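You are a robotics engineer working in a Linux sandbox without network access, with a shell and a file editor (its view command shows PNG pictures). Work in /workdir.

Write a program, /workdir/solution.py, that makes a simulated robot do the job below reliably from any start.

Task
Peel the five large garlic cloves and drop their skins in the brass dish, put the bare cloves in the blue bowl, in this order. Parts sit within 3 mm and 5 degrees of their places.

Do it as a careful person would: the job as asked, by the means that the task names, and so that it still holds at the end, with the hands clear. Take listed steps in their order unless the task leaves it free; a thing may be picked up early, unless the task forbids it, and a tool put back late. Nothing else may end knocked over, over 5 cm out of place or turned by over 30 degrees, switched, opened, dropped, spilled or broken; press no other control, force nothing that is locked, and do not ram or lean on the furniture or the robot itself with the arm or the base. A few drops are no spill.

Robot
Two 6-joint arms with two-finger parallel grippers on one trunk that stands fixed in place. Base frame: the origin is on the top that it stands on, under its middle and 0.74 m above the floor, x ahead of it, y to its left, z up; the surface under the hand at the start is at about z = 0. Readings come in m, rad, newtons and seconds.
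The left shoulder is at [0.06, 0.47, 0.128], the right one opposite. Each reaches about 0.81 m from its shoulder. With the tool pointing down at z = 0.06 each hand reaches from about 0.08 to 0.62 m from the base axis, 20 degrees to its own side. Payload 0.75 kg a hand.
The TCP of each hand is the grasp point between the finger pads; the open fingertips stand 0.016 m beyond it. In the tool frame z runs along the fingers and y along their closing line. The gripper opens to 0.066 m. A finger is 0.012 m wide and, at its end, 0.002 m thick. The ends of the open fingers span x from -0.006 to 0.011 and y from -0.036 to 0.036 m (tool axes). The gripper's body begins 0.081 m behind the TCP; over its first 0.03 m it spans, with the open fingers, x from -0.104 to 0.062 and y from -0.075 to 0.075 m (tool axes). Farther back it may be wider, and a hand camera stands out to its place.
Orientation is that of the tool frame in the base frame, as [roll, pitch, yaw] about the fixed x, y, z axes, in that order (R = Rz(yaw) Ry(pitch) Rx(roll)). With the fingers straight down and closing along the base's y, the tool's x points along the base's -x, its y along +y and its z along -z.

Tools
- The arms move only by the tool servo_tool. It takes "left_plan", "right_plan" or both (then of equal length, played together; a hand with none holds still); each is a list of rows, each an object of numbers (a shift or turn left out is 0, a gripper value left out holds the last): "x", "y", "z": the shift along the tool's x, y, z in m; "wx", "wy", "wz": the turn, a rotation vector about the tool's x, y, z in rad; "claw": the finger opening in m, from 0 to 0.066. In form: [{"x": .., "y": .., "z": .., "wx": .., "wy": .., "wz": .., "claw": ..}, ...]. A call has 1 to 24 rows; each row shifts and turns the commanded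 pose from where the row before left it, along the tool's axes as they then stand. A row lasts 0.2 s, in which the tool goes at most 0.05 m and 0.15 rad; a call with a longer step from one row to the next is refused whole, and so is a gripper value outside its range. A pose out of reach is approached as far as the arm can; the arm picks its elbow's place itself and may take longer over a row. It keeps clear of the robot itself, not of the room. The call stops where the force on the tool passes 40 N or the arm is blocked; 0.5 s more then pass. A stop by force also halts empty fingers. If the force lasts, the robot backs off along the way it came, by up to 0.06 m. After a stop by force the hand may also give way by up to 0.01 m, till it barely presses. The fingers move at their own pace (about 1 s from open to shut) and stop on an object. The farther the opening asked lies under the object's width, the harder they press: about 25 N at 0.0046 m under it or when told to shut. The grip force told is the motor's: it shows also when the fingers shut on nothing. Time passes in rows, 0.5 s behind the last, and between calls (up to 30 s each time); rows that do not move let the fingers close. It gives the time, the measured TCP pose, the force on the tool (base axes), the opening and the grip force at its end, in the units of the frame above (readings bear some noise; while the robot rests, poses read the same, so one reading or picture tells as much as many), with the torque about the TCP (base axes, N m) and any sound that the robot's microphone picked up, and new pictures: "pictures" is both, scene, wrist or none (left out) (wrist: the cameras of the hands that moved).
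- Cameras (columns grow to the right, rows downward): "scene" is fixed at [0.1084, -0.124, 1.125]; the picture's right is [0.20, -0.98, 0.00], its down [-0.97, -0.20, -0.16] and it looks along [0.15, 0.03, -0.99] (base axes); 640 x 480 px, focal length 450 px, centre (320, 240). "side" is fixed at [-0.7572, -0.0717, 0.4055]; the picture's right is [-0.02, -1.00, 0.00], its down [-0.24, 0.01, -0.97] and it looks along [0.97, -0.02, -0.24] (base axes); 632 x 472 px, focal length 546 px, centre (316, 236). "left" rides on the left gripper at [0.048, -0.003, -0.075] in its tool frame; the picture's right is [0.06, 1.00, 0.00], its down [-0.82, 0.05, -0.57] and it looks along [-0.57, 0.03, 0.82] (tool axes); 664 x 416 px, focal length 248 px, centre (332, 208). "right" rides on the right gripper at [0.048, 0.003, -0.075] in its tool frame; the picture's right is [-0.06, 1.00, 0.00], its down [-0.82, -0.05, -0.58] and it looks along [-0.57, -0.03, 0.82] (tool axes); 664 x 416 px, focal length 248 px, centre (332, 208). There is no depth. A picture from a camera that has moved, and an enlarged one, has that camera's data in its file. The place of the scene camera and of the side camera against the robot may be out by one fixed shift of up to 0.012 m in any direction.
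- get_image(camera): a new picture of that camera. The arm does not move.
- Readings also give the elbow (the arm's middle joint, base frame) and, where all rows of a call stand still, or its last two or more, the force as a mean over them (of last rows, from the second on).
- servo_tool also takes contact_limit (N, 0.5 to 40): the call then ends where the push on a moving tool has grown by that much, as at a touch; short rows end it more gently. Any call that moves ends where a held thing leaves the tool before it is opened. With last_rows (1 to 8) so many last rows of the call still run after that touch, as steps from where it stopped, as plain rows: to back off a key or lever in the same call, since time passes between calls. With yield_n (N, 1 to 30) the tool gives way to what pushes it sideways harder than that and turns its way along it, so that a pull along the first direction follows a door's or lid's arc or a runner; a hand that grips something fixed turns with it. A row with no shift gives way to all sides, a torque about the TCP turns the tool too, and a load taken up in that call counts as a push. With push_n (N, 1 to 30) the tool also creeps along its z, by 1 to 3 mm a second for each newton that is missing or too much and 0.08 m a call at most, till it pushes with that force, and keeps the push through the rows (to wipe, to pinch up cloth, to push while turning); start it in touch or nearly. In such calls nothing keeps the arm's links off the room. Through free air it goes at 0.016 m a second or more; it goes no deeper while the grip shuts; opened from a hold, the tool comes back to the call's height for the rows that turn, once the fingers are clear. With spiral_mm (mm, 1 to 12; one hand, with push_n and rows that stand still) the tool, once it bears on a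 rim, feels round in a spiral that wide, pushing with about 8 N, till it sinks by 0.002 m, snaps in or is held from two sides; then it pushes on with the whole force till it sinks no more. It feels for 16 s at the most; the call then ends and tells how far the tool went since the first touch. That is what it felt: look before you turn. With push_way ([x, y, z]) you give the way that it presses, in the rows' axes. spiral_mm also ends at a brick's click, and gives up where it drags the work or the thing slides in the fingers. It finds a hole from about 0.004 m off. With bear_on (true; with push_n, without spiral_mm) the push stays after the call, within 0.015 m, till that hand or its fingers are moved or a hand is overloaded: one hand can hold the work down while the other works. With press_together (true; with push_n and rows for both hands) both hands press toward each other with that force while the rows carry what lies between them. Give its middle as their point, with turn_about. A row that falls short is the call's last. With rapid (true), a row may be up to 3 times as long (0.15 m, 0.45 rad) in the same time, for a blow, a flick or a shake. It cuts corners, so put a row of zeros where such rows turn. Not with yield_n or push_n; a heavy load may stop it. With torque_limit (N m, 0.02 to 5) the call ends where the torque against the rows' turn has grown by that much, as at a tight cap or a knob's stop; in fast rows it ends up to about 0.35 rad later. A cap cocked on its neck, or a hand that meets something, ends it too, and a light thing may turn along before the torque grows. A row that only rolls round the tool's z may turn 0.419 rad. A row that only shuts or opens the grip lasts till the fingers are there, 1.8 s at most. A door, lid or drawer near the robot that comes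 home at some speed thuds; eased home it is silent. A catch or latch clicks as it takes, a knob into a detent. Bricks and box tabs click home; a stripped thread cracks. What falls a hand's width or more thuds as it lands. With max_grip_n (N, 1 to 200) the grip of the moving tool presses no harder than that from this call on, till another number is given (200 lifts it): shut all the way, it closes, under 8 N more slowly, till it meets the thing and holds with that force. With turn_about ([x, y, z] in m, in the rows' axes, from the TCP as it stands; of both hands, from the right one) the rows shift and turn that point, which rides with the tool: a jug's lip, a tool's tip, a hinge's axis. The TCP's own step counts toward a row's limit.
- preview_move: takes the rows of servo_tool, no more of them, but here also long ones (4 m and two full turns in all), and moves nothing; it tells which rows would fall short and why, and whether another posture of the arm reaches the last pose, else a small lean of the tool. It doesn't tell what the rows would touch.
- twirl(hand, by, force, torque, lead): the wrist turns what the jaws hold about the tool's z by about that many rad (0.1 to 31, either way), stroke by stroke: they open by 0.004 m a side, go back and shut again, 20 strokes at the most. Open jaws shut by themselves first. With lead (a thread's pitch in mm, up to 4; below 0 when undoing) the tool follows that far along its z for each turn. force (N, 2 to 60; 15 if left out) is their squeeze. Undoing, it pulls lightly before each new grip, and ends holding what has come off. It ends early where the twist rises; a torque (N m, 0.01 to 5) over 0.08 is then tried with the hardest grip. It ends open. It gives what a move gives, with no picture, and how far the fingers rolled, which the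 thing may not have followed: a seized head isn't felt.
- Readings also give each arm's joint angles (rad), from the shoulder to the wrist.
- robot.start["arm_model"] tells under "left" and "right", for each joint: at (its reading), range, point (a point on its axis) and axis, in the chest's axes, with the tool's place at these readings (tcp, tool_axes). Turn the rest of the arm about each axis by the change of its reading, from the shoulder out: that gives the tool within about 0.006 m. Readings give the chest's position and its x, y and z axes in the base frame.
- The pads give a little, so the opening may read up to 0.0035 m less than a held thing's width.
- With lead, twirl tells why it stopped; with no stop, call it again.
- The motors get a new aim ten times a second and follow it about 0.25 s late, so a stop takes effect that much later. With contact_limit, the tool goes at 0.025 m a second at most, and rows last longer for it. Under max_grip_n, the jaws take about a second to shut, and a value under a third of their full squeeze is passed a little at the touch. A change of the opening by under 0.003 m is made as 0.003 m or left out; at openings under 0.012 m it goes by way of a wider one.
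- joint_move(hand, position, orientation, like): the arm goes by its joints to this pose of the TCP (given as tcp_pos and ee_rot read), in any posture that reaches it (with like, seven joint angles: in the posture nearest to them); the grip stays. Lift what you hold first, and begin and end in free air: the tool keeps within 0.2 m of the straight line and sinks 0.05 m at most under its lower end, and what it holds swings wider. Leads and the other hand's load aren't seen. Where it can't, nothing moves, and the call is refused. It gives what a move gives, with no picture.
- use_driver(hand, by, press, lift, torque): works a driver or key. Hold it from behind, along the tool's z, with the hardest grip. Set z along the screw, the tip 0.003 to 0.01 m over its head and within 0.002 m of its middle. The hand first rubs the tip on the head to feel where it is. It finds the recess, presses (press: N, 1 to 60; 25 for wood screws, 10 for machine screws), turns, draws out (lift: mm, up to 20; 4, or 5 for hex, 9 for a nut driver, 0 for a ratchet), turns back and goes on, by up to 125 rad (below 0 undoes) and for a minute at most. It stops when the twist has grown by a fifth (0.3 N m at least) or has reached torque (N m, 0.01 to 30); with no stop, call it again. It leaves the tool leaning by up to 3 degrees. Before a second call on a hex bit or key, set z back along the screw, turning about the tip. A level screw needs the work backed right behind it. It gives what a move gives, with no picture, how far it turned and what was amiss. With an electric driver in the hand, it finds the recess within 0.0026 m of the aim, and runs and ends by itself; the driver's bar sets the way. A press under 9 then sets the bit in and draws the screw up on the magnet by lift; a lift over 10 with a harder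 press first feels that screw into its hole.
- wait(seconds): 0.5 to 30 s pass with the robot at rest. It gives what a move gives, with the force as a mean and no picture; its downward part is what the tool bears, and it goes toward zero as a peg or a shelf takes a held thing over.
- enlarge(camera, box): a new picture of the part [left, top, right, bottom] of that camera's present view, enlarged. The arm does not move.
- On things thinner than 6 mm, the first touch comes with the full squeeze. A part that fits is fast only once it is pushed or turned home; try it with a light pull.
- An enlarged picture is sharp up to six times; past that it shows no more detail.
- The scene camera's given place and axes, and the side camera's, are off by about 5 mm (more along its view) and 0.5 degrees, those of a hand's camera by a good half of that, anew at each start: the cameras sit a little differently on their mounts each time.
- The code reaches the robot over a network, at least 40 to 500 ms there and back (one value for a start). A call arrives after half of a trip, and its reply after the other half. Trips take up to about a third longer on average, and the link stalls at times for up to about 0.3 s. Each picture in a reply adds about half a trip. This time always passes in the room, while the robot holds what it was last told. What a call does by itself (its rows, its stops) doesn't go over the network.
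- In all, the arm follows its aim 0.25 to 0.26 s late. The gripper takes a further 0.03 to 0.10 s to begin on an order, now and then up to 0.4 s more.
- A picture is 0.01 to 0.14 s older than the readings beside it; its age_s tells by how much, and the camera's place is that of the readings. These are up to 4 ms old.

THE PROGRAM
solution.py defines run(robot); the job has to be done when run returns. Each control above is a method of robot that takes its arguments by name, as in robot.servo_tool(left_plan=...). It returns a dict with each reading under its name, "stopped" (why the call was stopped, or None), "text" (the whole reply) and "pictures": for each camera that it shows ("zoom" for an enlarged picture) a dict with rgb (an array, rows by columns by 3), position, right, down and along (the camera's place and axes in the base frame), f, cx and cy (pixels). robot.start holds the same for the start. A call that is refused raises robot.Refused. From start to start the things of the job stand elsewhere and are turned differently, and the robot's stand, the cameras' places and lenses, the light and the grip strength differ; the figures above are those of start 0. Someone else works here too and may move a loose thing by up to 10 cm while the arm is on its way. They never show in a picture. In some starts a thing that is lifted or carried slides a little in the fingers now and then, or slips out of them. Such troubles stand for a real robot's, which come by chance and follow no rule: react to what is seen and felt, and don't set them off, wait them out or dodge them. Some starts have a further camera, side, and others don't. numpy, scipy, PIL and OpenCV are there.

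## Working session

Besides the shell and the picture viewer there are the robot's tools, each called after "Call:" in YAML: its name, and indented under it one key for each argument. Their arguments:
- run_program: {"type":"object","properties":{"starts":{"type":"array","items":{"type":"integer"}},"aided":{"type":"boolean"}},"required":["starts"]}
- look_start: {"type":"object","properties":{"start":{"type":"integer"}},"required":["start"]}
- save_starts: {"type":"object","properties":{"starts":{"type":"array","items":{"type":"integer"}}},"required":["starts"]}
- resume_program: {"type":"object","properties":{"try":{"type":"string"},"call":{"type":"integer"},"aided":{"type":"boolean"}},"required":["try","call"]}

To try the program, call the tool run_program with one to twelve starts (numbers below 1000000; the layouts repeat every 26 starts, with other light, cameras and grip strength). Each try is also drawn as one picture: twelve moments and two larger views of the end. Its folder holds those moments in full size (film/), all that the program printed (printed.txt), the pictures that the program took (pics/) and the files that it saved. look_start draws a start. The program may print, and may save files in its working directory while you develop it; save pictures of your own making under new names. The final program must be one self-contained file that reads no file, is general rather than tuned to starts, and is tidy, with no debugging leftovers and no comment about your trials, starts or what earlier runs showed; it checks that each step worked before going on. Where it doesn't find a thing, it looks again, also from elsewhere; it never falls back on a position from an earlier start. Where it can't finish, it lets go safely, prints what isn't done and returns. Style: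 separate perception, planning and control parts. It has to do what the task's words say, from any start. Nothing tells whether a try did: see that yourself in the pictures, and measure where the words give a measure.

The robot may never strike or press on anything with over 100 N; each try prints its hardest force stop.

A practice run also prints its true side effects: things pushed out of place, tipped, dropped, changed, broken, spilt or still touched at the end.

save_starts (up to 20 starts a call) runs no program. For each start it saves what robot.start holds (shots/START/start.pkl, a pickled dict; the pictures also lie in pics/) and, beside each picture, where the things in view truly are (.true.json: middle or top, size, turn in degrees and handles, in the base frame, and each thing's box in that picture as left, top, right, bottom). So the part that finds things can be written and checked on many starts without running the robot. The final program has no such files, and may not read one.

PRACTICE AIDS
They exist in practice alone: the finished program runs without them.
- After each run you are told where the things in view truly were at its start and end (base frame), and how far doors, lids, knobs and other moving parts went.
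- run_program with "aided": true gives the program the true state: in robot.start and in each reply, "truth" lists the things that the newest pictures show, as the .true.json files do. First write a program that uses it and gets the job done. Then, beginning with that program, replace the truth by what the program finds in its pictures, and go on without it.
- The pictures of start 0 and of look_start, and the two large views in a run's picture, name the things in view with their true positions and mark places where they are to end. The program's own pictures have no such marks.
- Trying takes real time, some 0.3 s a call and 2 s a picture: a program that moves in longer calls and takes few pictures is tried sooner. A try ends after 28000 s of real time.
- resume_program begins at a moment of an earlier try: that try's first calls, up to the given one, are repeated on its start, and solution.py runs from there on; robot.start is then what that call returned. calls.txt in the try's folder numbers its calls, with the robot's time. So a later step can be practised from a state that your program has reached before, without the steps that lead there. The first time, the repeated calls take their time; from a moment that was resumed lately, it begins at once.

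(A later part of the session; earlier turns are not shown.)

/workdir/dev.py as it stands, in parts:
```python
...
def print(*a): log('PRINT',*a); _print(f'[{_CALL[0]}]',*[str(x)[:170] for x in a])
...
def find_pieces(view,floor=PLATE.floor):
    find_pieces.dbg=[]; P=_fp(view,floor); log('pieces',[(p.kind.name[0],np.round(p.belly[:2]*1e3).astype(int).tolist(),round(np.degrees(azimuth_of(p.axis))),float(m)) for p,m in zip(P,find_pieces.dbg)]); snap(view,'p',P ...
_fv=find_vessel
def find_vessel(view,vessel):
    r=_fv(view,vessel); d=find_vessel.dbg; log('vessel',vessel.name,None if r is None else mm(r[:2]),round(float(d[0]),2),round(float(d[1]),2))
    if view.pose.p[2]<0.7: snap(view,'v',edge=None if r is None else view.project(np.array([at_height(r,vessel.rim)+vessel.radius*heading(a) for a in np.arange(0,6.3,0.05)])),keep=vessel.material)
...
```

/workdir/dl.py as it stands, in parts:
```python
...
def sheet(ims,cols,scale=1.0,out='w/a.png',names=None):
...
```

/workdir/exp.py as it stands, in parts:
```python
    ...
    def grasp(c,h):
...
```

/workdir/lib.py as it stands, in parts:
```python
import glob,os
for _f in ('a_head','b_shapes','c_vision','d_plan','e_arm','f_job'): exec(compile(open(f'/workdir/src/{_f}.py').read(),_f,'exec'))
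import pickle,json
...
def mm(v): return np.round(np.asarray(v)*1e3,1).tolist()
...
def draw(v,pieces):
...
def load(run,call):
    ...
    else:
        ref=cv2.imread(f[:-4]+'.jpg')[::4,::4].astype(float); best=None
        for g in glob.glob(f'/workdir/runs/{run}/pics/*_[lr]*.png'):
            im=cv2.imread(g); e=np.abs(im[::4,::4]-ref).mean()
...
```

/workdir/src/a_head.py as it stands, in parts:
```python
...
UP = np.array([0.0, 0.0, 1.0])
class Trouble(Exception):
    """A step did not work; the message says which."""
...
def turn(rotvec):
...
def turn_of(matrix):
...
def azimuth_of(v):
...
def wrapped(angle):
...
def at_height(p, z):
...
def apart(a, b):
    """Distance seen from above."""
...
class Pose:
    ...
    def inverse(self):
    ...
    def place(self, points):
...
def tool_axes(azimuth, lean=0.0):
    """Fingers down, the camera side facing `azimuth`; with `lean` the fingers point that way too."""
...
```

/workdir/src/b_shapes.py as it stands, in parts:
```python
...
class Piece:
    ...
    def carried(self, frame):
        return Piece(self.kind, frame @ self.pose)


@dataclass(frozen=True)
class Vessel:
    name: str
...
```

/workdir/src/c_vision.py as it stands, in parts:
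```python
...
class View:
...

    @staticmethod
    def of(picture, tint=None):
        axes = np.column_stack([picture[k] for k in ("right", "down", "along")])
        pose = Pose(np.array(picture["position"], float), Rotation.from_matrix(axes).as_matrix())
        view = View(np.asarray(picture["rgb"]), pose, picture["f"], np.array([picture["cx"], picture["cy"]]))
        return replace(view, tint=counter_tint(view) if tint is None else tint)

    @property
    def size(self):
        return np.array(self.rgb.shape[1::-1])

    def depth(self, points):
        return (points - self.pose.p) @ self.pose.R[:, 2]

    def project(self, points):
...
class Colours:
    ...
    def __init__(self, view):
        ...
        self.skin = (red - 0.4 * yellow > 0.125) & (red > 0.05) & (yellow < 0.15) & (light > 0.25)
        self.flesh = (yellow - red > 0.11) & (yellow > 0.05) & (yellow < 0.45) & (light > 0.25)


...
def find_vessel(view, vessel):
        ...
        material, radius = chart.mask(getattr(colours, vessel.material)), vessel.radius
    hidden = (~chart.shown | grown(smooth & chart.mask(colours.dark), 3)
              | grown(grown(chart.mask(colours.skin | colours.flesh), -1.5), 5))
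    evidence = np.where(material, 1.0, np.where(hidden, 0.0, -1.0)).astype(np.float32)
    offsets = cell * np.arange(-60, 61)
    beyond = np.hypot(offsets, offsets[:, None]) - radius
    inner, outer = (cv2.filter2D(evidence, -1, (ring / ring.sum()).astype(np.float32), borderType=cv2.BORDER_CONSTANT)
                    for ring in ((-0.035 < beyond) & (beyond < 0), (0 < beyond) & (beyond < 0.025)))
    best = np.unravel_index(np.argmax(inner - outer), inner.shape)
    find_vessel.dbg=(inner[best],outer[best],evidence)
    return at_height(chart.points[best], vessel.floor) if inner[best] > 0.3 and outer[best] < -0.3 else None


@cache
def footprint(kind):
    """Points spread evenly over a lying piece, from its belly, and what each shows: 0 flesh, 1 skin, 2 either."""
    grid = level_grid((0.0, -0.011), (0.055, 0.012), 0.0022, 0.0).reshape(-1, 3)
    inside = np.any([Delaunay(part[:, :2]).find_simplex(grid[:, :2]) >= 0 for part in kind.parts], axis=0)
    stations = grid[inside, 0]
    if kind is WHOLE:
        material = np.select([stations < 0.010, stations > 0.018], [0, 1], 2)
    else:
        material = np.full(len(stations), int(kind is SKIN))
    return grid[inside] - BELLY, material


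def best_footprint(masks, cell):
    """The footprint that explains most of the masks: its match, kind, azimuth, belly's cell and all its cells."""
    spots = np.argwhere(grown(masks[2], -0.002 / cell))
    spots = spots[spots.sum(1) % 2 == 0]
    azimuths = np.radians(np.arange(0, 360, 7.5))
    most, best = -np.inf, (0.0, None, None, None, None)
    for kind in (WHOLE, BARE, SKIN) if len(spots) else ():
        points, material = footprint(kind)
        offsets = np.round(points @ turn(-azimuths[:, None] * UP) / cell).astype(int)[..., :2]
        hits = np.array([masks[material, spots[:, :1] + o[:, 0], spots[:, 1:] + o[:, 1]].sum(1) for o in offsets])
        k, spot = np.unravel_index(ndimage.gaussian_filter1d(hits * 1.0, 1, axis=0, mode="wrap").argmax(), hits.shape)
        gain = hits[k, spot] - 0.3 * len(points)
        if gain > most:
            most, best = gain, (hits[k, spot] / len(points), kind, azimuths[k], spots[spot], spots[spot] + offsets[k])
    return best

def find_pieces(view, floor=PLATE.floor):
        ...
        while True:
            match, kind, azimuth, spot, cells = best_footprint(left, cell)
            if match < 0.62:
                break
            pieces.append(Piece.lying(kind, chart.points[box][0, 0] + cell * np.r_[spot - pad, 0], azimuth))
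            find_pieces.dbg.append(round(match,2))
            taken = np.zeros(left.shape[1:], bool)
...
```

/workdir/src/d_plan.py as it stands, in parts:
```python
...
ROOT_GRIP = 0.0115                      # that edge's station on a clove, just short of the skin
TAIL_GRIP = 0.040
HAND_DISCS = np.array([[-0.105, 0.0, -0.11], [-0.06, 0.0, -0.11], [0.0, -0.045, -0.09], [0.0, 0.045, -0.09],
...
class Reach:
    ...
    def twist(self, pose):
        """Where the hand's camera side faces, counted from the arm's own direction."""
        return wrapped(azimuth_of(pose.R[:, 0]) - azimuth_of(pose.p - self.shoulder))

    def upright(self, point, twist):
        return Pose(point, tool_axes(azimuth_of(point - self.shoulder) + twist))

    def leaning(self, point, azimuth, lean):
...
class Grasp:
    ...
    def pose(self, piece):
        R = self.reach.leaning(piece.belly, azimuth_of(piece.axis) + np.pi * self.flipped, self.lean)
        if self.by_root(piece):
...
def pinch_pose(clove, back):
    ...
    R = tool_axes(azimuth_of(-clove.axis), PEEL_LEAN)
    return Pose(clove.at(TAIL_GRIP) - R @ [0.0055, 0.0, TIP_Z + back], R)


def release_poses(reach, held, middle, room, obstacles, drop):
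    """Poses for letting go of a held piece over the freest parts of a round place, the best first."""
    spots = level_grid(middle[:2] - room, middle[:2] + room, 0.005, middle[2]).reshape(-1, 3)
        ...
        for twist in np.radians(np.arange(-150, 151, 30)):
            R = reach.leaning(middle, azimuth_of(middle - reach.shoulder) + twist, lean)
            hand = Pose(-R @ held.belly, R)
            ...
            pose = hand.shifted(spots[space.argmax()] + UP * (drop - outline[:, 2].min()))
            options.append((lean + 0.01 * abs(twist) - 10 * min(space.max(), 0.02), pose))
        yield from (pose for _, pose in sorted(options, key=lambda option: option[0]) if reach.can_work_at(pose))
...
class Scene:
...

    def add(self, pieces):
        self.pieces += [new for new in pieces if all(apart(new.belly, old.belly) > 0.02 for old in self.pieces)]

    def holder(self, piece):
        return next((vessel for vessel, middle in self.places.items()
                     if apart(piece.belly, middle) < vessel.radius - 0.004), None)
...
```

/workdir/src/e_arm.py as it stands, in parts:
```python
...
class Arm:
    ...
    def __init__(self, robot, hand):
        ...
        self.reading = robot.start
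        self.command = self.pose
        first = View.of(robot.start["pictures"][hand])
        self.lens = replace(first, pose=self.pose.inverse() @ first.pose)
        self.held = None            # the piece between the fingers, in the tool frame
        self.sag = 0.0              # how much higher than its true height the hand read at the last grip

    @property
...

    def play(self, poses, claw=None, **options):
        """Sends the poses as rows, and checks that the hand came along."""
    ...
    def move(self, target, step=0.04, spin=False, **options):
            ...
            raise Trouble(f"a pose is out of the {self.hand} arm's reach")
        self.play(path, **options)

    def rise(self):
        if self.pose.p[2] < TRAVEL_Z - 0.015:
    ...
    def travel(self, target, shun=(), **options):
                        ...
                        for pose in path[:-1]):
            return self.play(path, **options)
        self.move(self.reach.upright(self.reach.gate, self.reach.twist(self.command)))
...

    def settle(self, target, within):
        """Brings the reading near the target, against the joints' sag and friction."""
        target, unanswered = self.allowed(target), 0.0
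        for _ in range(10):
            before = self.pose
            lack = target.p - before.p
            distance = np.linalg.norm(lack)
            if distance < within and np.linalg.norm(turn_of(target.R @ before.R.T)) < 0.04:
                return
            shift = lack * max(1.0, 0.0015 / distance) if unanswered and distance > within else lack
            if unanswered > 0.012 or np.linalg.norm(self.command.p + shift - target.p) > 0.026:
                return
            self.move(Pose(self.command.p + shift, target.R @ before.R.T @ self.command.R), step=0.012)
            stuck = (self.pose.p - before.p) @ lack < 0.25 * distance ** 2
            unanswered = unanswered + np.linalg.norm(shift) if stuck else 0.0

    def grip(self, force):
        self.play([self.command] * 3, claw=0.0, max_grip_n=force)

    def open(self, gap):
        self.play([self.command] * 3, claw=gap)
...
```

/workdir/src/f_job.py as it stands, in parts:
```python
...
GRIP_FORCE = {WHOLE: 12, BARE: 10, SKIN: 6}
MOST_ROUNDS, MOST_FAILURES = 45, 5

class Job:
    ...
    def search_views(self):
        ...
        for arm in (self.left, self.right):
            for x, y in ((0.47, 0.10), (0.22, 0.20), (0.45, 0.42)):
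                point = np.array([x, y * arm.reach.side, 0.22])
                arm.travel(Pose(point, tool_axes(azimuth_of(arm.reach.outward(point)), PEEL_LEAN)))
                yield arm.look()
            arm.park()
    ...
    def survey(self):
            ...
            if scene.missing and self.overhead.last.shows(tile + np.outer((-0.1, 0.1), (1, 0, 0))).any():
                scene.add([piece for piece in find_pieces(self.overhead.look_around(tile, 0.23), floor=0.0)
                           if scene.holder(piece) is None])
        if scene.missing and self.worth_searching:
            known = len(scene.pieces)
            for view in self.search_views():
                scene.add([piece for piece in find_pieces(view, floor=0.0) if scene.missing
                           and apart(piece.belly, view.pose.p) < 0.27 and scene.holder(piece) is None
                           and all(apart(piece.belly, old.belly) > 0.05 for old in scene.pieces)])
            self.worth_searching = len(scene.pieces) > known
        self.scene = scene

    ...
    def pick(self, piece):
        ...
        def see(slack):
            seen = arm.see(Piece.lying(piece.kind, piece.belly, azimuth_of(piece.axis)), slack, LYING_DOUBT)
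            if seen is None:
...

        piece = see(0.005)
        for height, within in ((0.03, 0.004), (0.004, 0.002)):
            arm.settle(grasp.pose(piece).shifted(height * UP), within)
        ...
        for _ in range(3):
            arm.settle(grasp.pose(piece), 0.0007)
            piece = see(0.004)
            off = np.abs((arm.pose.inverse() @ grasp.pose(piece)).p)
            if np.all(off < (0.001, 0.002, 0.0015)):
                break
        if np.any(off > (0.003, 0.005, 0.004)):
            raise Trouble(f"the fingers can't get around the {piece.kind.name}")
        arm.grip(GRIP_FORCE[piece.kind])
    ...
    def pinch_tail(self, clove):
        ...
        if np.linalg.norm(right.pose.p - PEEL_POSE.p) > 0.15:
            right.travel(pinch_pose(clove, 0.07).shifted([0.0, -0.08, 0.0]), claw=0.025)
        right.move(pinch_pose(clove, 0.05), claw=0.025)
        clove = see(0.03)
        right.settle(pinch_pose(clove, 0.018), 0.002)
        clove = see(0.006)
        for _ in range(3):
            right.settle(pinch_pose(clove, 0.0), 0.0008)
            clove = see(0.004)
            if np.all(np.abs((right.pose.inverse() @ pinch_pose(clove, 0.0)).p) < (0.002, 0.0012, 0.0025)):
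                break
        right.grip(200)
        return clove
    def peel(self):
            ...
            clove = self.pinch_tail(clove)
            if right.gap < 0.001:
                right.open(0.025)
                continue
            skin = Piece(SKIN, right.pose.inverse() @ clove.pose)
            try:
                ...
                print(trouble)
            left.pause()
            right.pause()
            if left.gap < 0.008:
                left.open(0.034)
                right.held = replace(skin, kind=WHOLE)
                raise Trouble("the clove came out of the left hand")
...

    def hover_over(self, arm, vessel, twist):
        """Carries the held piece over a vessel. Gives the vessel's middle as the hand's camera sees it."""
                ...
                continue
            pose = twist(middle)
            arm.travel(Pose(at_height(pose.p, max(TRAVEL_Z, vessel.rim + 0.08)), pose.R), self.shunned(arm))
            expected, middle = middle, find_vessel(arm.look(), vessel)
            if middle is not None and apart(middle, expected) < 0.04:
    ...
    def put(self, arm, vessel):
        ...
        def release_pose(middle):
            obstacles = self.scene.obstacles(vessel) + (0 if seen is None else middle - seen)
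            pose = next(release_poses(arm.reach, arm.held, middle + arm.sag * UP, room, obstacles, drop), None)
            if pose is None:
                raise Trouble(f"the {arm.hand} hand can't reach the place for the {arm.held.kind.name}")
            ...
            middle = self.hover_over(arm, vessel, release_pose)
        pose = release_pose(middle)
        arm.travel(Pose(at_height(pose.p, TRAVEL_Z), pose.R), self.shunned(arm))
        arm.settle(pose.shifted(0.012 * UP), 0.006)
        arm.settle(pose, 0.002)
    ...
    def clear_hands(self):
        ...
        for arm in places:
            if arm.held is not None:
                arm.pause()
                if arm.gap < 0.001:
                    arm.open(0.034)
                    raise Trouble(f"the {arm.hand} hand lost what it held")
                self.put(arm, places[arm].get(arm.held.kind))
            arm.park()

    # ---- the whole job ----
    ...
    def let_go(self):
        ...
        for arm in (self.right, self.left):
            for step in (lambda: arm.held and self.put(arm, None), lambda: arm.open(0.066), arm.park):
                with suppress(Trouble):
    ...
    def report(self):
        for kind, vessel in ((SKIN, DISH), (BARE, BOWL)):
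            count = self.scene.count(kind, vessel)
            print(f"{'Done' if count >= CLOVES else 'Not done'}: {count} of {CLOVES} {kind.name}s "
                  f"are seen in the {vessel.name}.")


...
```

View /workdir/w/a.png

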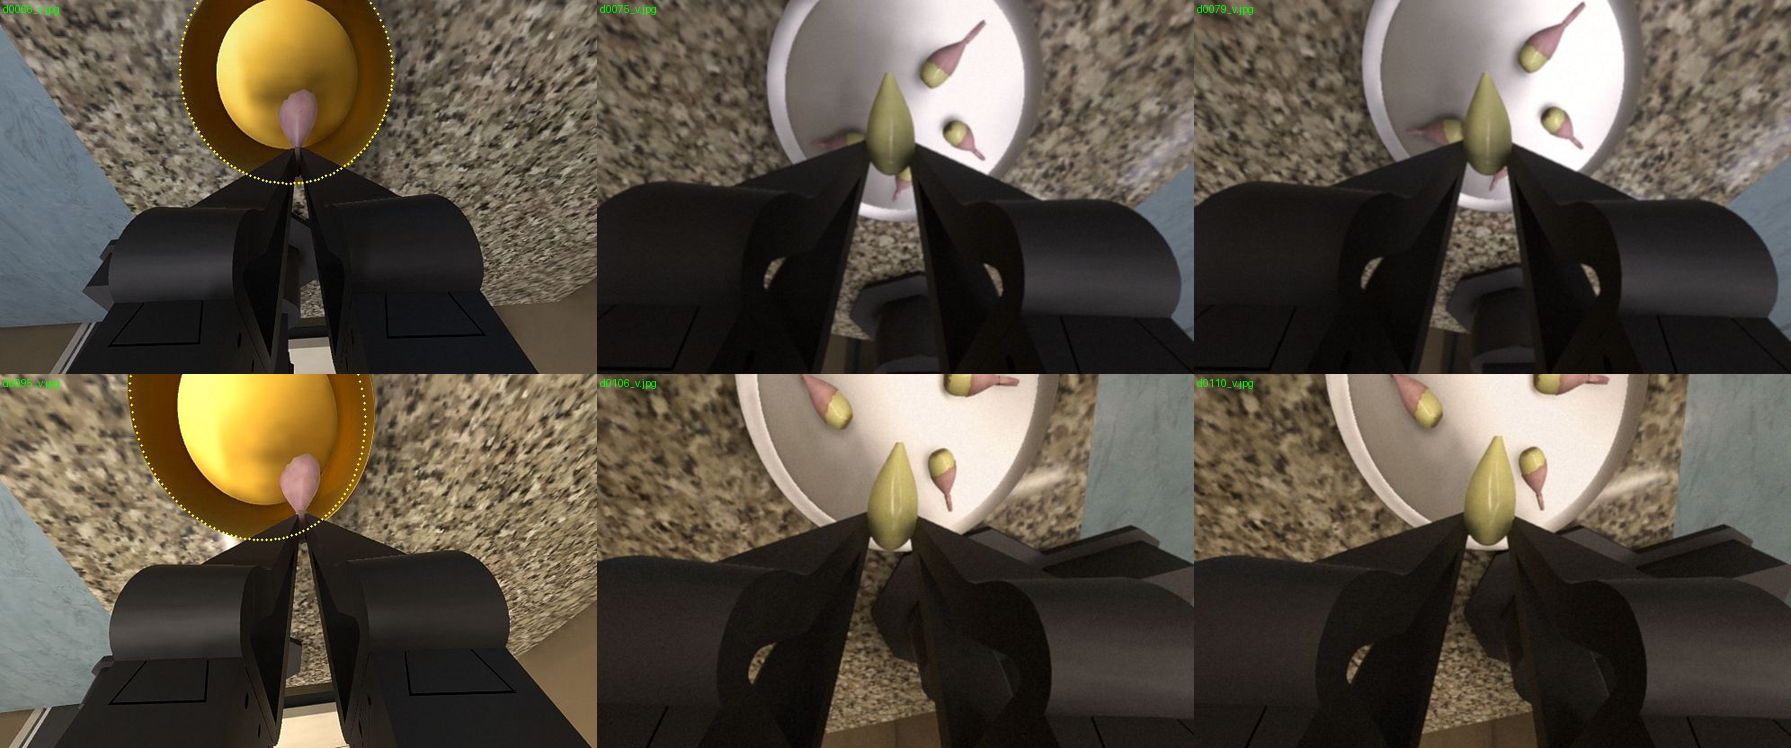

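```bash
cd /workdir && cp -r src w/src_v1 && python - <<'EOF'
import re
def sub(f,a,b,n=1):
    s=open(f).read(); assert s.count(a)>=1,(f,a); 
    if n==1: assert s.count(a)==1,(f,a,s.count(a))
    open(f,'w').write(s.replace(a,b))
B,C,D,E,F=['src/'+x+'.py' for x in('b_shapes','c_vision','d_plan','e_arm','f_job')]
sub(B,'''    @staticmethod
    def lying(kind, belly, azimuth):
        R = turn(azimuth * UP) @ turn([0.0, LYING_DROOP, 0.0])
        return Piece(kind, Pose(belly - R @ BELLY, R))
''','''    @staticmethod
    def resting(kind, belly, azimuth, standing=False):
        """A piece that lies on its side, or a skin that stands on its open end."""
        R = turn(azimuth * UP) @ turn([0.0, -np.pi / 2 if standing else LYING_DROOP, 0.0])
        return Piece(kind, Pose(belly - R @ BELLY, R))

    @property
    def standing(self):
        return bool(self.axis[2] > 0.7)

    @property
    def azimuth(self):
        return azimuth_of(-self.pose.R[:, 2] if self.standing else self.axis)
''')
sub(C,'''    hidden = (~chart.shown | grown(smooth & chart.mask(colours.dark), 3)
              | grown(grown(chart.mask(colours.skin | colours.flesh), -1.5), 5))
    evidence = np.where(material, 1.0, np.where(hidden, 0.0, -1.0)).astype(np.float32)
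    offsets = cell * np.arange(-60, 61)
    beyond = np.hypot(offsets, offsets[:, None]) - radius
    inner, outer = (cv2.filter2D(evidence, -1, (ring / ring.sum()).astype(np.float32), borderType=cv2.BORDER_CONSTANT)
                    for ring in ((-0.035 < beyond) & (beyond < 0), (0 < beyond) & (beyond < 0.025)))
    best = np.unravel_index(np.argmax(inner - outer), inner.shape)
    find_vessel.dbg=(inner[best],outer[best],evidence)
    return at_height(chart.points[best], vessel.floor) if inner[best] > 0.3 and outer[best] < -0.3 else None
''','''    hidden = (~chart.shown | grown(grown(chart.mask(colours.dark), -3), 6)
              | grown(grown(chart.mask(colours.skin | colours.flesh), -1.5), 6.5))
    other = ~(material | hidden)
    offsets = cell * np.arange(-60, 61)
    beyond = np.hypot(offsets, offsets[:, None]) - radius
    inside, outside = (-0.035 < beyond) & (beyond < 0), (0 < beyond) & (beyond < 0.025)

    def share(mask, ring):
        return cv2.filter2D(np.float32(mask), -1, np.float32(ring / ring.sum()), borderType=cv2.BORDER_CONSTANT)

    agree = np.array([share(material, inside), share(other, outside)])
    disagree = np.array([share(other, inside), share(material, outside)])
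    best = np.unravel_index(np.argmax((agree - disagree).sum(0)), other.shape)
    find_vessel.dbg=(agree[:, best[0], best[1]],disagree[:, best[0], best[1]],material,other)
    sure = all(pro[best] > max(0.2, 3 * contra[best]) for pro, contra in zip(agree, disagree))
    return at_height(chart.points[best], vessel.floor) if sure else None
''')
sub(C,'''def footprint(kind):
    """Points spread evenly over a lying piece, from its belly, and what each shows: 0 flesh, 1 skin, 2 either."""
    grid = level_grid((0.0, -0.011), (0.055, 0.012), 0.0022, 0.0).reshape(-1, 3)
    inside = np.any([Delaunay(part[:, :2]).find_simplex(grid[:, :2]) >= 0 for part in kind.parts], axis=0)
    stations = grid[inside, 0]
    if kind is WHOLE:
        material = np.select([stations < 0.010, stations > 0.018], [0, 1], 2)
    else:
        material = np.full(len(stations), int(kind is SKIN))
    return grid[inside] - BELLY, material
''','''def footprint(kind, standing):
    """Points spread evenly over a resting piece, from its belly, and what each shows: 0 flesh, 1 skin, 2 either."""
    pose = Piece.resting(kind, np.zeros(3), 0.0, standing).pose
    grid = level_grid((-0.018, -0.011), (0.037, 0.012), 0.0022, 0.0).reshape(-1, 3)
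    points = grid[np.any([Delaunay(pose.place(part)[:, :2]).find_simplex(grid[:, :2]) >= 0 for part in kind.parts], 0)]
    if kind is WHOLE:
        return points, np.select([points[:, 0] < -0.008, points[:, 0] > 0.0], [0, 1], 2)
    return points, np.full(len(points), int(kind is SKIN))
''')
sub(C,'''    """The footprint that explains most of the masks: its match, kind, azimuth, belly's cell and all its cells."""
    spots = np.argwhere(grown(masks[2], -0.002 / cell))
    spots = spots[spots.sum(1) % 2 == 0]
    azimuths = np.radians(np.arange(0, 360, 7.5))
    most, best = -np.inf, (0.0, None, None, None, None)
    for kind in (WHOLE, BARE, SKIN) if len(spots) else ():
        points, material = footprint(kind)
''','''    """The piece that explains most of the masks, placed from their corner, with its match and its cells."""
    spots = np.argwhere(grown(masks[2], -0.002 / cell))
    spots = spots[spots.sum(1) % 2 == 0]
    azimuths = np.radians(np.arange(0, 360, 7.5))
    most, best = -np.inf, (None, 0.0, None)
    for kind, standing in ((WHOLE, False), (BARE, False), (SKIN, False), (SKIN, True)) if len(spots) else ():
        points, material = footprint(kind, standing)
''')
sub(C,'''            most, best = gain, (hits[k, spot] / len(points), kind, azimuths[k], spots[spot], spots[spot] + offsets[k])
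''','''            piece = Piece.resting(kind, at_height(cell * spots[spot], 0.0), azimuths[k], standing)
            most, best = gain, (piece, hits[k, spot] / len(points), spots[spot] + offsets[k])
''')
sub(C,'''            match, kind, azimuth, spot, cells = best_footprint(left, cell)
            if match < 0.62:
                break
            pieces.append(Piece.lying(kind, chart.points[box][0, 0] + cell * np.r_[spot - pad, 0], azimuth))
''','''            piece, match, cells = best_footprint(left, cell)
            if match < 0.62:
                break
            pieces.append(piece.shifted(chart.points[box][0, 0] - [cell * pad, cell * pad, 0.0]))
''')
sub(B,'''        return Piece(self.kind, frame @ self.pose)
''','''        return Piece(self.kind, frame @ self.pose)

    def shifted(self, by):
        return Piece(self.kind, self.pose.shifted(by))
''')
sub(C,'''        self.flesh = (yellow - red > 0.11) & (yellow > 0.05) & (yellow < 0.45) & (light > 0.25)
''','''        glare = view.rgb[..., :2].min(2) > 245
        self.flesh = (yellow - red > 0.11) & (yellow > 0.05) & (yellow < 0.45) & (light > 0.25) & ~glare
''')
sub(D,'''        """Where the hand's camera side faces, counted from the arm's own direction."""
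        return wrapped(azimuth_of(pose.R[:, 0]) - azimuth_of(pose.p - self.shoulder))

    def upright(self, point, twist):
        return Pose(point, tool_axes(azimuth_of(point - self.shoulder) + twist))
''','''        """How far the hand is turned from the middle of its range, where its camera side faces the shoulder."""
        return wrapped(azimuth_of(pose.R[:, 0]) - azimuth_of(self.shoulder - pose.p))

    def upright(self, point, twist):
        return Pose(point, tool_axes(azimuth_of(self.shoulder - point) + twist))
''')
sub(D,'azimuth_of(piece.axis) + np.pi * self.flipped','piece.azimuth + np.pi * self.flipped')
sub(D,'TAIL_GRIP = 0.040','TAIL_GRIP = 0.041')
sub(D,'''R @ [0.0055, 0.0, TIP_Z + back], R)''','''R @ [0.0055 - 0.25 * back, 0.0, TIP_Z + back], R)''')
sub(D,'''def release_poses(reach, held, middle, room, obstacles, drop):
    """Poses for letting go of a held piece over the freest parts of a round place, the best first."""''','''def release_poses(reach, twist_now, held, middle, room, obstacles, drop):
    """Poses for letting go of a held piece over the freest parts of a round place, the best first."""''')
sub(D,'azimuth_of(middle - reach.shoulder) + twist, lean)','azimuth_of(reach.shoulder - middle) + twist, lean)')
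sub(D,'lean + 0.01 * abs(twist) - 10','0.01 * abs(twist - twist_now) - 10')
EOF
cat > t5.py <<'EOF'
from lib import *
ims=[];names=[]
for run in('011_start2','011_start19'):
    fs=sorted(glob.glob(f'runs/{run}/d*_v.pkl')); seen=0
    for f in fs[:6]+fs[-3:]:
        call=int(f.split('/d')[1][:4])
        try: v,keep=load(run,call)
        except Exception as e: print(f,e); continue
        ves={'steel':PLATE,'brass':DISH,'blue':BOWL}[keep]; r=find_vessel(v,ves); d=find_vessel.dbg
        print(run,call,ves.name,None if r is None else mm(r),d[0],d[1])
for c in (913,932,925):
    v,keep=load('011_start19',c); find_pieces.dbg=[]; P=find_pieces(v,keep); print([(p.kind.name,p.standing,mm(p.belly)) for p in P],find_pieces.dbg); ims.append(draw(v,P))
sheet(ims,3,0.9)
EOF
cat dl.py; cat t1.py; time python t5.py
```

```text
import pickle,glob,numpy as np
from PIL import Image, ImageDraw
def zooms(pat,tag,cam=None):
    out=[]
    for f in sorted(glob.glob(f'runs/{pat}/log.pkl')):
        L=pickle.load(open(f,'rb'))
        for e in L:
            if e[0]=='zoom' and e[2]==tag and (cam is None or e[1]==cam):
                out.append((f.split('/')[1],e[1],e[4]['pictures']['zoom'],e[4],L[0][4]))
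    return out
def sheet(ims,cols,scale=1.0,out='w/a.png',names=None):
    w=int(max(i.shape[1] for i in ims)*scale);h=int(max(i.shape[0] for i in ims)*scale)
    W=Image.new('RGB',(w*min(cols,len(ims)),h*((len(ims)+cols-1)//cols)))
    for k,a in enumerate(ims):
        i=Image.fromarray(np.ascontiguousarray(a).astype(np.uint8)).convert('RGB'); i=i.resize((int(i.width*scale),int(i.height*scale)),Image.LANCZOS)
        if names: ImageDraw.Draw(i).text((3,3),str(names[k]),fill=(0,255,0))
        W.paste(i,(w*(k%cols),h*(k//cols)))
    W.save(out)
from lib import *
import time
ev=[]
for n in sorted(map(int,os.listdir('shots'))):
    s=pickle.load(open(f'shots/{n}/start.pkl','rb')); v=View.of(s['pictures']['scene']); T=truth(n%26); o=f'{n} '
    t=time.time()
    for ve,name in ((PLATE,'steel plate'),(BOWL,'peeling bowl'),(DISH,'brass dish')):
        p=find_vessel(v,ve); d=find_vessel.dbg
        o+=f"| {d[0]:.2f} {d[1]:.2f} "+('NONE' if p is None else (f"e{apart(p,T[name][0]['centre'])*1e3:.0f}" if name in T else str(np.round(p[:2],2))))
        if ve is PLATE and len(ev)<12: ev.append(np.dstack([d[2]*127+128]*3))
    print(o,round(time.time()-t,1))
sheet(ev,4,0.55)
011_start2 66 brass dish [106.0, -226.0, 4.0] [0.705 0.403] [0.003 0.   ]
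011_start2 75 plate [196.0, 196.0, 3.0] [0.449 0.49 ] [0.096 0.002]
011_start2 79 plate [196.0, 196.0, 3.0] [0.394 0.473] [0.118 0.002]
011_start2 84 plate [196.0, 194.0, 3.0] [0.399 0.475] [0.117 0.002]
011_start2 88 plate [196.0, 196.0, 3.0] [0.405 0.469] [0.101 0.002]
011_start2 93 plate [196.0, 194.0, 3.0] [0.404 0.477] [0.111 0.   ]
011_start2 457 plate [196.0, 194.0, 3.0] [0.449 0.491] [0.106 0.005]
011_start2 462 plate [196.0, 194.0, 3.0] [0.444 0.486] [0.099 0.002]
011_start2 466 plate [196.0, 194.0, 3.0] [0.457 0.497] [0.109 0.005]
011_start19 95 brass dish [92.0, -128.0, 4.0] [0.572 0.36 ] [0.028 0.039]
011_start19 106 plate [88.0, 260.0, 3.0] [0.306 0.358] [0.067 0.008]
011_start19 110 plate [88.0, 260.0, 3.0] [0.324 0.358] [0.06  0.005]
011_start19 115 plate [88.0, 262.0, 3.0] [0.323 0.363] [0.065 0.002]
011_start19 119 plate [88.0, 262.0, 3.0] [0.323 0.364] [0.064 0.002]
011_start19 124 plate [86.0, 262.0, 3.0] [0.317 0.36 ] [0.07  0.003]
011_start19 1035 plate [96.0, 260.0, 3.0] [0.431 0.4  ] [0.054 0.002]
011_start19 1044 plate [94.0, 260.0, 3.0] [0.411 0.386] [0.054 0.   ]
011_start19 1052 plate [94.0, 258.0, 3.0] [0.41  0.389] [0.048 0.003]Traceback (most recent call last):
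  File "/workdir/t5.py", line 12, in <module>
    v,keep=load('011_start19',c); find_pieces.dbg=[]; P=find_pieces(v,keep); print([(p.kind.name,p.standing,mm(p.belly)) for p in P],find_pieces.dbg); ims.append(draw(v,P))
           ~~~~^^^^^^^^^^^^^^^^^
  File "/workdir/lib.py", line 26, in load
    im=cv2.imread(g); e=np.abs(im[::4,::4]-ref).mean()
                               ~~~~~~~~~~~^~~~
ValueError: operands could not be broadcast together with shapes (104,166,3) (120,160,3) 

real	0m15.405s
user	0m14.555s
sys	0m0.396s
```

```bash
cd /workdir && python - <<'EOF'
s=open('lib.py').read()
s=s.replace("glob.glob(f'/workdir/runs/{run}/pics/*_[lr]*.png')","glob.glob(f'/workdir/runs/{run}/pics/*.png')").replace("im=cv2.imread(g); e=","im=cv2.imread(g)\n            if im[::4,::4].shape!=ref.shape: continue\n            e=")
open('lib.py','w').write(s)
EOF
cat > t5.py <<'EOF'
from lib import *
ims=[];names=[]
for run,call in(('011_start2',79),('011_start19',106),('011_start19',95)):
    v,keep=load(run,call)
    ves={'steel':PLATE,'brass':DISH,'blue':BOWL}[keep]; r=find_vessel(v,ves); d=find_vessel.dbg
    ims.append(cv2.resize(np.dstack([128+127*d[2]-128*d[3]]*3).astype(np.uint8)[::-1,::-1],None,fx=1.3,fy=1.3))
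for c in (913,932,925):
    v,keep=load('011_start19',c); find_pieces.dbg=[]; P=find_pieces(v,keep); print([(p.kind.name,p.standing,mm(p.belly)) for p in P],find_pieces.dbg); ims.append(draw(v,P))
sheet(ims,3,0.8)
EOF
time python t5.py
```

```text
[('skin', False, [106.0, -124.0, 11.0]), ('skin', False, [126.0, -150.0, 11.0]), ('skin', True, [123.0, -107.0, 11.0])] [np.float64(0.83), np.float64(0.79), np.float64(0.88)]
[('unpeeled clove', False, [71.0, -73.0, 8.0]), ('unpeeled clove', False, [94.0, -106.0, 8.0]), ('skin', True, [93.0, -55.0, 8.0])] [np.float64(0.76), np.float64(0.62), np.float64(0.93)]
[('unpeeled clove', False, [128.0, -73.0, 8.0]), ('bare clove', False, [165.0, 406.0, 8.0]), ('bare clove', False, [285.0, 240.0, 8.0])] [np.float64(0.74), np.float64(1.0), np.float64(0.76)]
real	0m18.057s
user	0m16.936s
sys	0m0.539s
```

View /workdir/w/a.png

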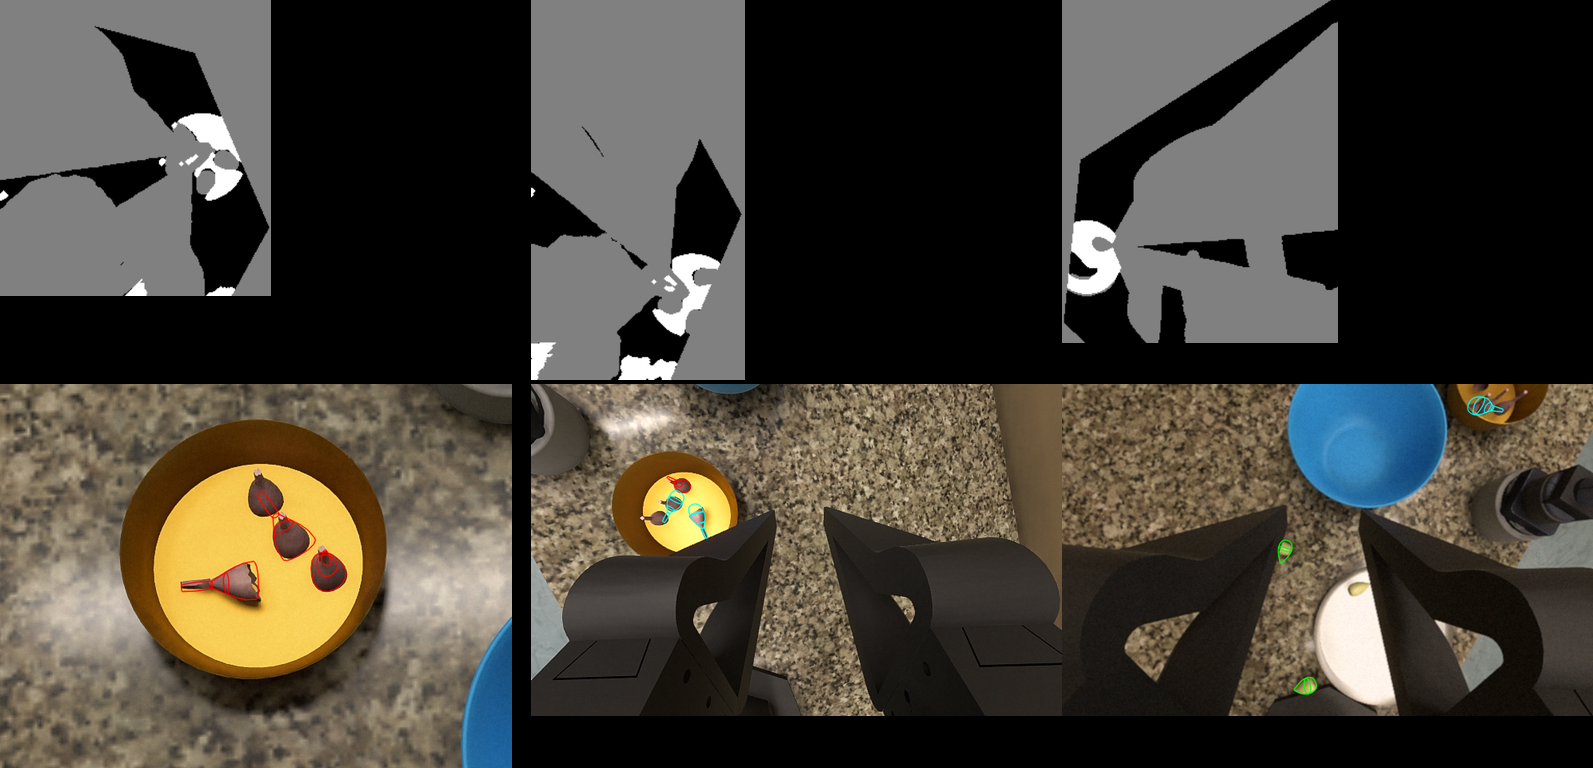

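```bash
cd /workdir && cat > ed.py <<'EOF'
def sub(f,a,b):
    s=open(f).read(); assert s.count(a)==1,(f,a,s.count(a))
    open(f,'w').write(s.replace(a,b))
A,B,C,D,E,F=['/workdir/src/'+x+'.py' for x in('a_head','b_shapes','c_vision','d_plan','e_arm','f_job')]
EOF
python - <<'EOF'
from ed import *
sub(C,'(-0.035 < beyond) & (beyond < 0), (0','(-0.038 < beyond) & (beyond < -0.003), (0')
sub(C,'max(0.2, 3 * contra[best])','max(0.2, 2.5 * contra[best])')
sub(C,'''        gain = hits[k, spot] - 0.3 * len(points)
''','''        match = hits[k, spot] / len(points)
        gain = (match - 0.3) * len(footprint(kind, False)[0])
''')
sub(C,'(piece, hits[k, spot] / len(points), spots','(piece, match, spots')
sub(D,'''    def add(self, pieces):
        self.pieces += [new for new in pieces if all(apart(new.belly, old.belly) > 0.02 for old in self.pieces)]

    def holder(self, piece):
''','''    def add_strays(self, pieces, doubt):
        """Notes the pieces that lie on the counter, unless, within `doubt`, they may be known or in the dish."""
        known = [(old.belly, 0.015) for old in self.pieces]
        known += [(middle, DISH.radius) for vessel, middle in self.places.items() if vessel is DISH]
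        self.pieces += [new for new in pieces if self.holder(new) is None
                        and all(apart(new.belly, middle) > radius + doubt for middle, radius in known)]

    def holder(self, piece):
''')
sub(E,'''        self.held = None            # the piece between the fingers, in the tool frame
''','''        self.held = None            # the piece between the fingers, in the tool frame
        self.grip_gap = 0.0         # the opening at which they shut on it
''')
sub(E,'''    def play(self, poses''','''    def holds(self):
        """Whether the hand still has a piece, by a fresh reading of the fingers."""
        if self.held is not None:
            self.pause()
            if self.gap < self.grip_gap - 0.008:
                self.held = None
        return self.held is not None

    def play(self, poses''')
sub(E,'''                self.command = self.pose
                raise Trouble(f"the {self.hand} hand {self.reading['stopped']}")
''','''                self.command = self.pose
                if "left the tool" in self.reading["stopped"]:
                    self.held = None
                raise Trouble(f"the {self.hand} hand stopped: {self.reading['stopped']}")
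''')
sub(E,'''        self.play(path, **options)

    def rise''','''        self.play(path + path[-1:], **options)

    def rise''')
sub(E,'return self.play(path, **options)','return self.play(path + path[-1:], **options)')
sub(E,'''        """Brings the reading near the target, against the joints' sag and friction."""
        target, unanswered = self.allowed(target), 0.0
        for _ in range(10):
            before = self.pose
            lack = target.p - before.p
            distance = np.linalg.norm(lack)
            if distance < within and np.linalg.norm(turn_of(target.R @ before.R.T)) < 0.04:
                return
            shift = lack * max(1.0, 0.0015 / distance) if unanswered and distance > within else lack
            if unanswered > 0.012 or np.linalg.norm(self.command.p + shift - target.p) > 0.026:
                return
            self.move(Pose(self.command.p + shift, target.R @ before.R.T @ self.command.R), step=0.012)
            stuck = (self.pose.p - before.p) @ lack < 0.25 * distance ** 2
''','''        """Brings the reading to the target, `within` along each of the tool's axes, against sag and friction."""
        target, unanswered = self.allowed(target), 0.0
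        for _ in range(8):
            before = self.pose
            near, lack = self.is_at(target, within), target.p - before.p
            if near and np.linalg.norm(turn_of(target.R @ before.R.T)) < 0.04:
                return
            shift = lack * max(1.0, 0.0015 / np.linalg.norm(lack)) if unanswered and not near else lack
            if unanswered > 0.014 or np.linalg.norm(self.command.p + shift - target.p) > 0.028:
                return
            self.move(Pose(self.command.p + shift, target.R @ before.R.T @ self.command.R), step=0.012)
            stuck = (self.pose.p - before.p) @ lack < 0.25 * lack @ lack
''')
sub(E,'''    def settle(self''','''    def is_at(self, target, within):
        return np.all(np.abs((self.pose.inverse() @ target).p) < within)

    def settle(self''')
sub(E,'''max_grip_n=force)
''','''max_grip_n=force)
        self.grip_gap = self.gap
''')
# job
sub(F,'''            for x, y in ((0.47, 0.10), (0.22, 0.20), (0.45, 0.42)):
                point = np.array([x, y * arm.reach.side, 0.22])
                arm.travel(Pose(point, tool_axes(azimuth_of(arm.reach.outward(point)), PEEL_LEAN)))
''','''            for x, y in LOOKOUTS:
                arm.travel(arm.reach.upright(np.array([x, y * arm.reach.side, 0.24]), 0.0))
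''')
sub(F,'''                scene.add([piece for piece in find_pieces(self.overhead.look_around(tile, 0.23), floor=0.0)
                           if scene.holder(piece) is None])
''','''                scene.add_strays(find_pieces(self.overhead.look_around(tile, 0.23), floor=0.0), doubt=0.003)
''')
sub(F,'''                scene.add([piece for piece in find_pieces(view, floor=0.0) if scene.missing
                           and apart(piece.belly, view.pose.p) < 0.27 and scene.holder(piece) is None
                           and all(apart(piece.belly, old.belly) > 0.05 for old in scene.pieces)])
            self.worth_searching = len(scene.pieces) > known
''','''                near = [piece for piece in find_pieces(view, floor=0.0) if apart(piece.belly, view.pose.p) < 0.3]
                scene.add_strays(near, doubt=0.04)
                if not scene.missing:
                    break
            self.clear_hands()
            self.worth_searching = len(scene.pieces) > known
''')
sub(F,'''arm.see(Piece.lying(piece.kind, piece.belly, azimuth_of(piece.axis)), slack, LYING_DOUBT)''','''arm.see(Piece.resting(piece.kind, piece.belly, piece.azimuth, piece.standing), slack, LYING_DOUBT)''')
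sub(F,'''            arm.settle(grasp.pose(piece), 0.0007)
            piece = see(0.004)
            off = np.abs((arm.pose.inverse() @ grasp.pose(piece)).p)
            if np.all(off < (0.001, 0.002, 0.0015)):
                break
        if np.any(off > (0.003, 0.005, 0.004)):
''','''            arm.settle(grasp.pose(piece), 0.7 * tolerance)
            piece = see(0.004)
            if arm.is_at(grasp.pose(piece), tolerance):
                break
        if not arm.is_at(grasp.pose(piece), tolerance + 0.0025):
''')
sub(F,'''        piece = see(0.005)
        for height, within''','''        tolerance = np.array([0.001 if grasp.by_root(piece) else 0.002, 0.002, 0.0015])
        piece = see(0.005)
        for height, within''')
sub(F,'''            right.travel(pinch_pose(clove, 0.07).shifted([0.0, -0.08, 0.0]), claw=0.025)
        right.move(pinch_pose(clove, 0.05), claw=0.025)
        clove = see(0.03)
        right.settle(pinch_pose(clove, 0.018), 0.002)
        clove = see(0.006)
        for _ in range(3):
            right.settle(pinch_pose(clove, 0.0), 0.0008)
            clove = see(0.004)
            if np.all(np.abs((right.pose.inverse() @ pinch_pose(clove, 0.0)).p) < (0.002, 0.0012, 0.0025)):
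                break
''','''            right.travel(pinch_pose(clove, 0.08).shifted([0.0, -0.08, 0.0]), claw=0.025)
        right.move(pinch_pose(clove, 0.08), claw=0.025)
        clove = see(0.045)
        right.settle(pinch_pose(clove, 0.02), 0.005)
        clove = see(0.008)
        tolerance = np.array([0.003, 0.0015, 0.003])
        for _ in range(3):
            right.settle(pinch_pose(clove, 0.0), 0.75 * tolerance)
            clove = see(0.004)
            if right.is_at(pinch_pose(clove, 0.0), tolerance):
                break
''')
sub(F,'''            if right.gap < 0.001:
                right.open(0.025)
                continue
''','')
sub(F,'''            left.pause()
            right.pause()
            if left.gap < 0.008:
                left.open(0.034)
                right.held''','''            if not left.holds():
                right.held''')
sub(F,'''def hover_over(self, arm, vessel, twist):''','''def hover_over(self, arm, vessel, release_pose):''')
sub(F,'''            pose = twist(middle)
            arm.travel(Pose(at_height(pose.p, max(TRAVEL_Z, vessel.rim + 0.08)), pose.R), self.shunned(arm))
''','''            pose = release_pose(middle)
            arm.travel(Pose(at_height((pose.p + middle) / 2, 0.13 + 0.5 * vessel.rim), pose.R), self.shunned(arm))
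''')
sub(F,'''            pose = next(release_poses(arm.reach, arm.held, middle + arm.sag * UP, room, obstacles, drop), None)
''','''            pose = next(release_poses(arm.reach, arm.reach.twist(arm.pose), arm.held, middle + arm.sag * UP,
                                      room, obstacles, drop), None)
''')
sub(F,'''            if arm.held is not None:
                arm.pause()
                if arm.gap < 0.001:
                    arm.open(0.034)
                    raise Trouble(f"the {arm.hand} hand lost what it held")
                self.put(arm, places[arm].get(arm.held.kind))
            arm.park()
''','''            for tries_left in (2, 1, 0):
                try:
                    if arm.holds():
                        self.put(arm, places[arm].get(arm.held.kind) if tries_left else None)
                except Trouble as trouble:
                    print(f"Could not put a piece down: {trouble}")
            arm.park()
''')
sub(F,'MOST_ROUNDS, MOST','LOOKOUTS = ((0.42, 0.10), (0.22, 0.16), (0.52, 0.30), (0.28, 0.45))    # on the hand\'s own side\nMOST_ROUNDS, MOST')
sub(F,'lambda: arm.held and self.put','lambda: arm.holds() and self.put')
sub(F,'''        for kind, vessel in ((SKIN, DISH), (BARE, BOWL)):
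            count = self.scene.count(kind, vessel)
            print(f"{'Done' if count >= CLOVES else 'Not done'}: {count} of {CLOVES} {kind.name}s "
                  f"are seen in the {vessel.name}.")
''','''        for piece in sum(self.scene.to_do(), []):
            print(f"Not done: one {piece.kind.name} is left near {np.round(piece.belly[:2], 2)}.")
        for kind, vessel in ((SKIN, DISH), (BARE, BOWL)):
            count = self.scene.count(kind, vessel)
            print(f"{'Done' if count >= CLOVES else 'Not confirmed'}: {count} of {CLOVES} {kind.name}s "
                  f"are made out in the {vessel.name}.")
''')
s=open('dev.py').read()
s=s.replace("round(float(d[0]),2),round(float(d[1]),2))","np.round(d[0],2).tolist(),np.round(d[1],2).tolist())").replace("round(np.degrees(azimuth_of(p.axis))),float(m))","'up' if p.standing else round(np.degrees(p.azimuth)),float(m))")
open('dev.py','w').write(s)
EOF
cat > t6.py <<'EOF'
from lib import *
# coverage of the counter by the look-outs
s=pickle.load(open('shots/0/start.pkl','rb'))
class R: start=s
G=level_grid(*COUNTER,0.005,0.008); cov=np.zeros(G.shape[:2],int)
for h in('left','right'):
    a=Arm(R,h); dark=grown(grown(Colours(a.lens).dark,-4),8)
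    j=a.joints
    for x,y in LOOKOUTS:
        p=a.reach.upright(np.array([x,y*a.reach.side,0.24]),0.0)
        print(h,x,y,a.reach.has_room(p),a.reach.route(j,a.pose,p,0.04,True) is not None)
        v=replace(a.lens,pose=p@a.lens.pose)
        cov+=v.shows(G)&(sample(np.float32(dark),v.project(G))<.5)&(np.hypot(*(G-v.pose.p)[...,:2].transpose(2,0,1))<0.3)
ims=[np.dstack([np.clip(cov*70,0,255)]*3)[::-1,::-1]]
tot=np.zeros(G.shape[:2])
for n in range(26):
    v=View.of(pickle.load(open(f'shots/{n}/start.pkl','rb'))['pictures']['scene']); tot+=v.shows(G)
ims.append(np.dstack([tot/26*255]*3)[::-1,::-1]); sheet(ims,2,3); print((cov>0).mean())
EOF
python t6.py; sed -i 's/{d\[0\]:.2f} {d\[1\]:.2f}/{d[0]} {d[1]}/; /ev.append/d; /^sheet/d' t1.py; python t1.py | cut -c1-150 | awk 'NR%6==0 || /NONE/ || /e[3-9][0-9]/'
```

```text
left 0.42 0.1 True True
left 0.22 0.16 True True
left 0.52 0.3 True True
left 0.28 0.45 True True
right 0.42 0.1 True True
right 0.22 0.16 True True
right 0.52 0.3 True True
right 0.28 0.45 True True
0.6970927495291902
5 | [0.798 0.942] [0.032 0.058] e12| [1.    0.875] [0.    0.125] [ 0.25 -0.06]| [1.    0.999] [0.    0.001] e13 0.3
11 | [0.828 0.945] [0.02  0.055] e9| [1.    0.911] [0.    0.089] [ 0.24 -0.06]| [1.    0.984] [0. 0.] e4 0.3
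17 | [0.799 0.985] [0.033 0.015] e10| [1.    0.963] [0.    0.037] [ 0.24 -0.05]| [0.993 0.988] [0.005 0.   ] e6 0.3
23 | [0.703 0.976] [0.084 0.024] e9| [1.    0.817] [0.   0.07] [ 0.24 -0.05]| [0.997 0.737] [0.    0.004] e6 0.3
29 | [0.855 0.964] [0.01  0.036] e1| [1.    0.911] [-0.     0.089] [ 0.24 -0.05]| [0.996 0.981] [0.003 0.   ] e7 0.3
35 | [0.766 0.968] [0.046 0.032] e13| [1.    0.924] [0.    0.076] [ 0.23 -0.05]| [0.988 1.   ] [0.012 0.   ] e12 0.3
41 | [0.758 0.943] [0.068 0.057] e10| [1.    0.882] [0.    0.118] e10| [0.991 1.   ] [0.009 0.   ] e12 0.3
47 | [0.741 0.958] [0.049 0.042] e2| [1.    0.914] [-0.     0.086] [ 0.24 -0.05]| [1.    0.979] [0.    0.002] e6 0.3
58 | [0.775 0.961] [0.037 0.039] e13| [1.    0.923] [-0.     0.077] [ 0.18 -0.01]| [0.998 0.855] [0.002 0.005] [ 0.06 -0.19] 0.3
103 | [0.729 0.975] [0.07  0.025] e8| [1.    0.942] [0.    0.058] [ 0.18 -0.  ]| [0.995 0.977] [0.003 0.002] [ 0.07 -0.19] 0.3
155 | [0.725 0.93 ] [0.068 0.07 ] e5| [1.    0.935] [0.    0.065] [0.19 0.  ]| [0.998 0.88 ] [0.001 0.002] [ 0.07 -0.18] 0.3
```

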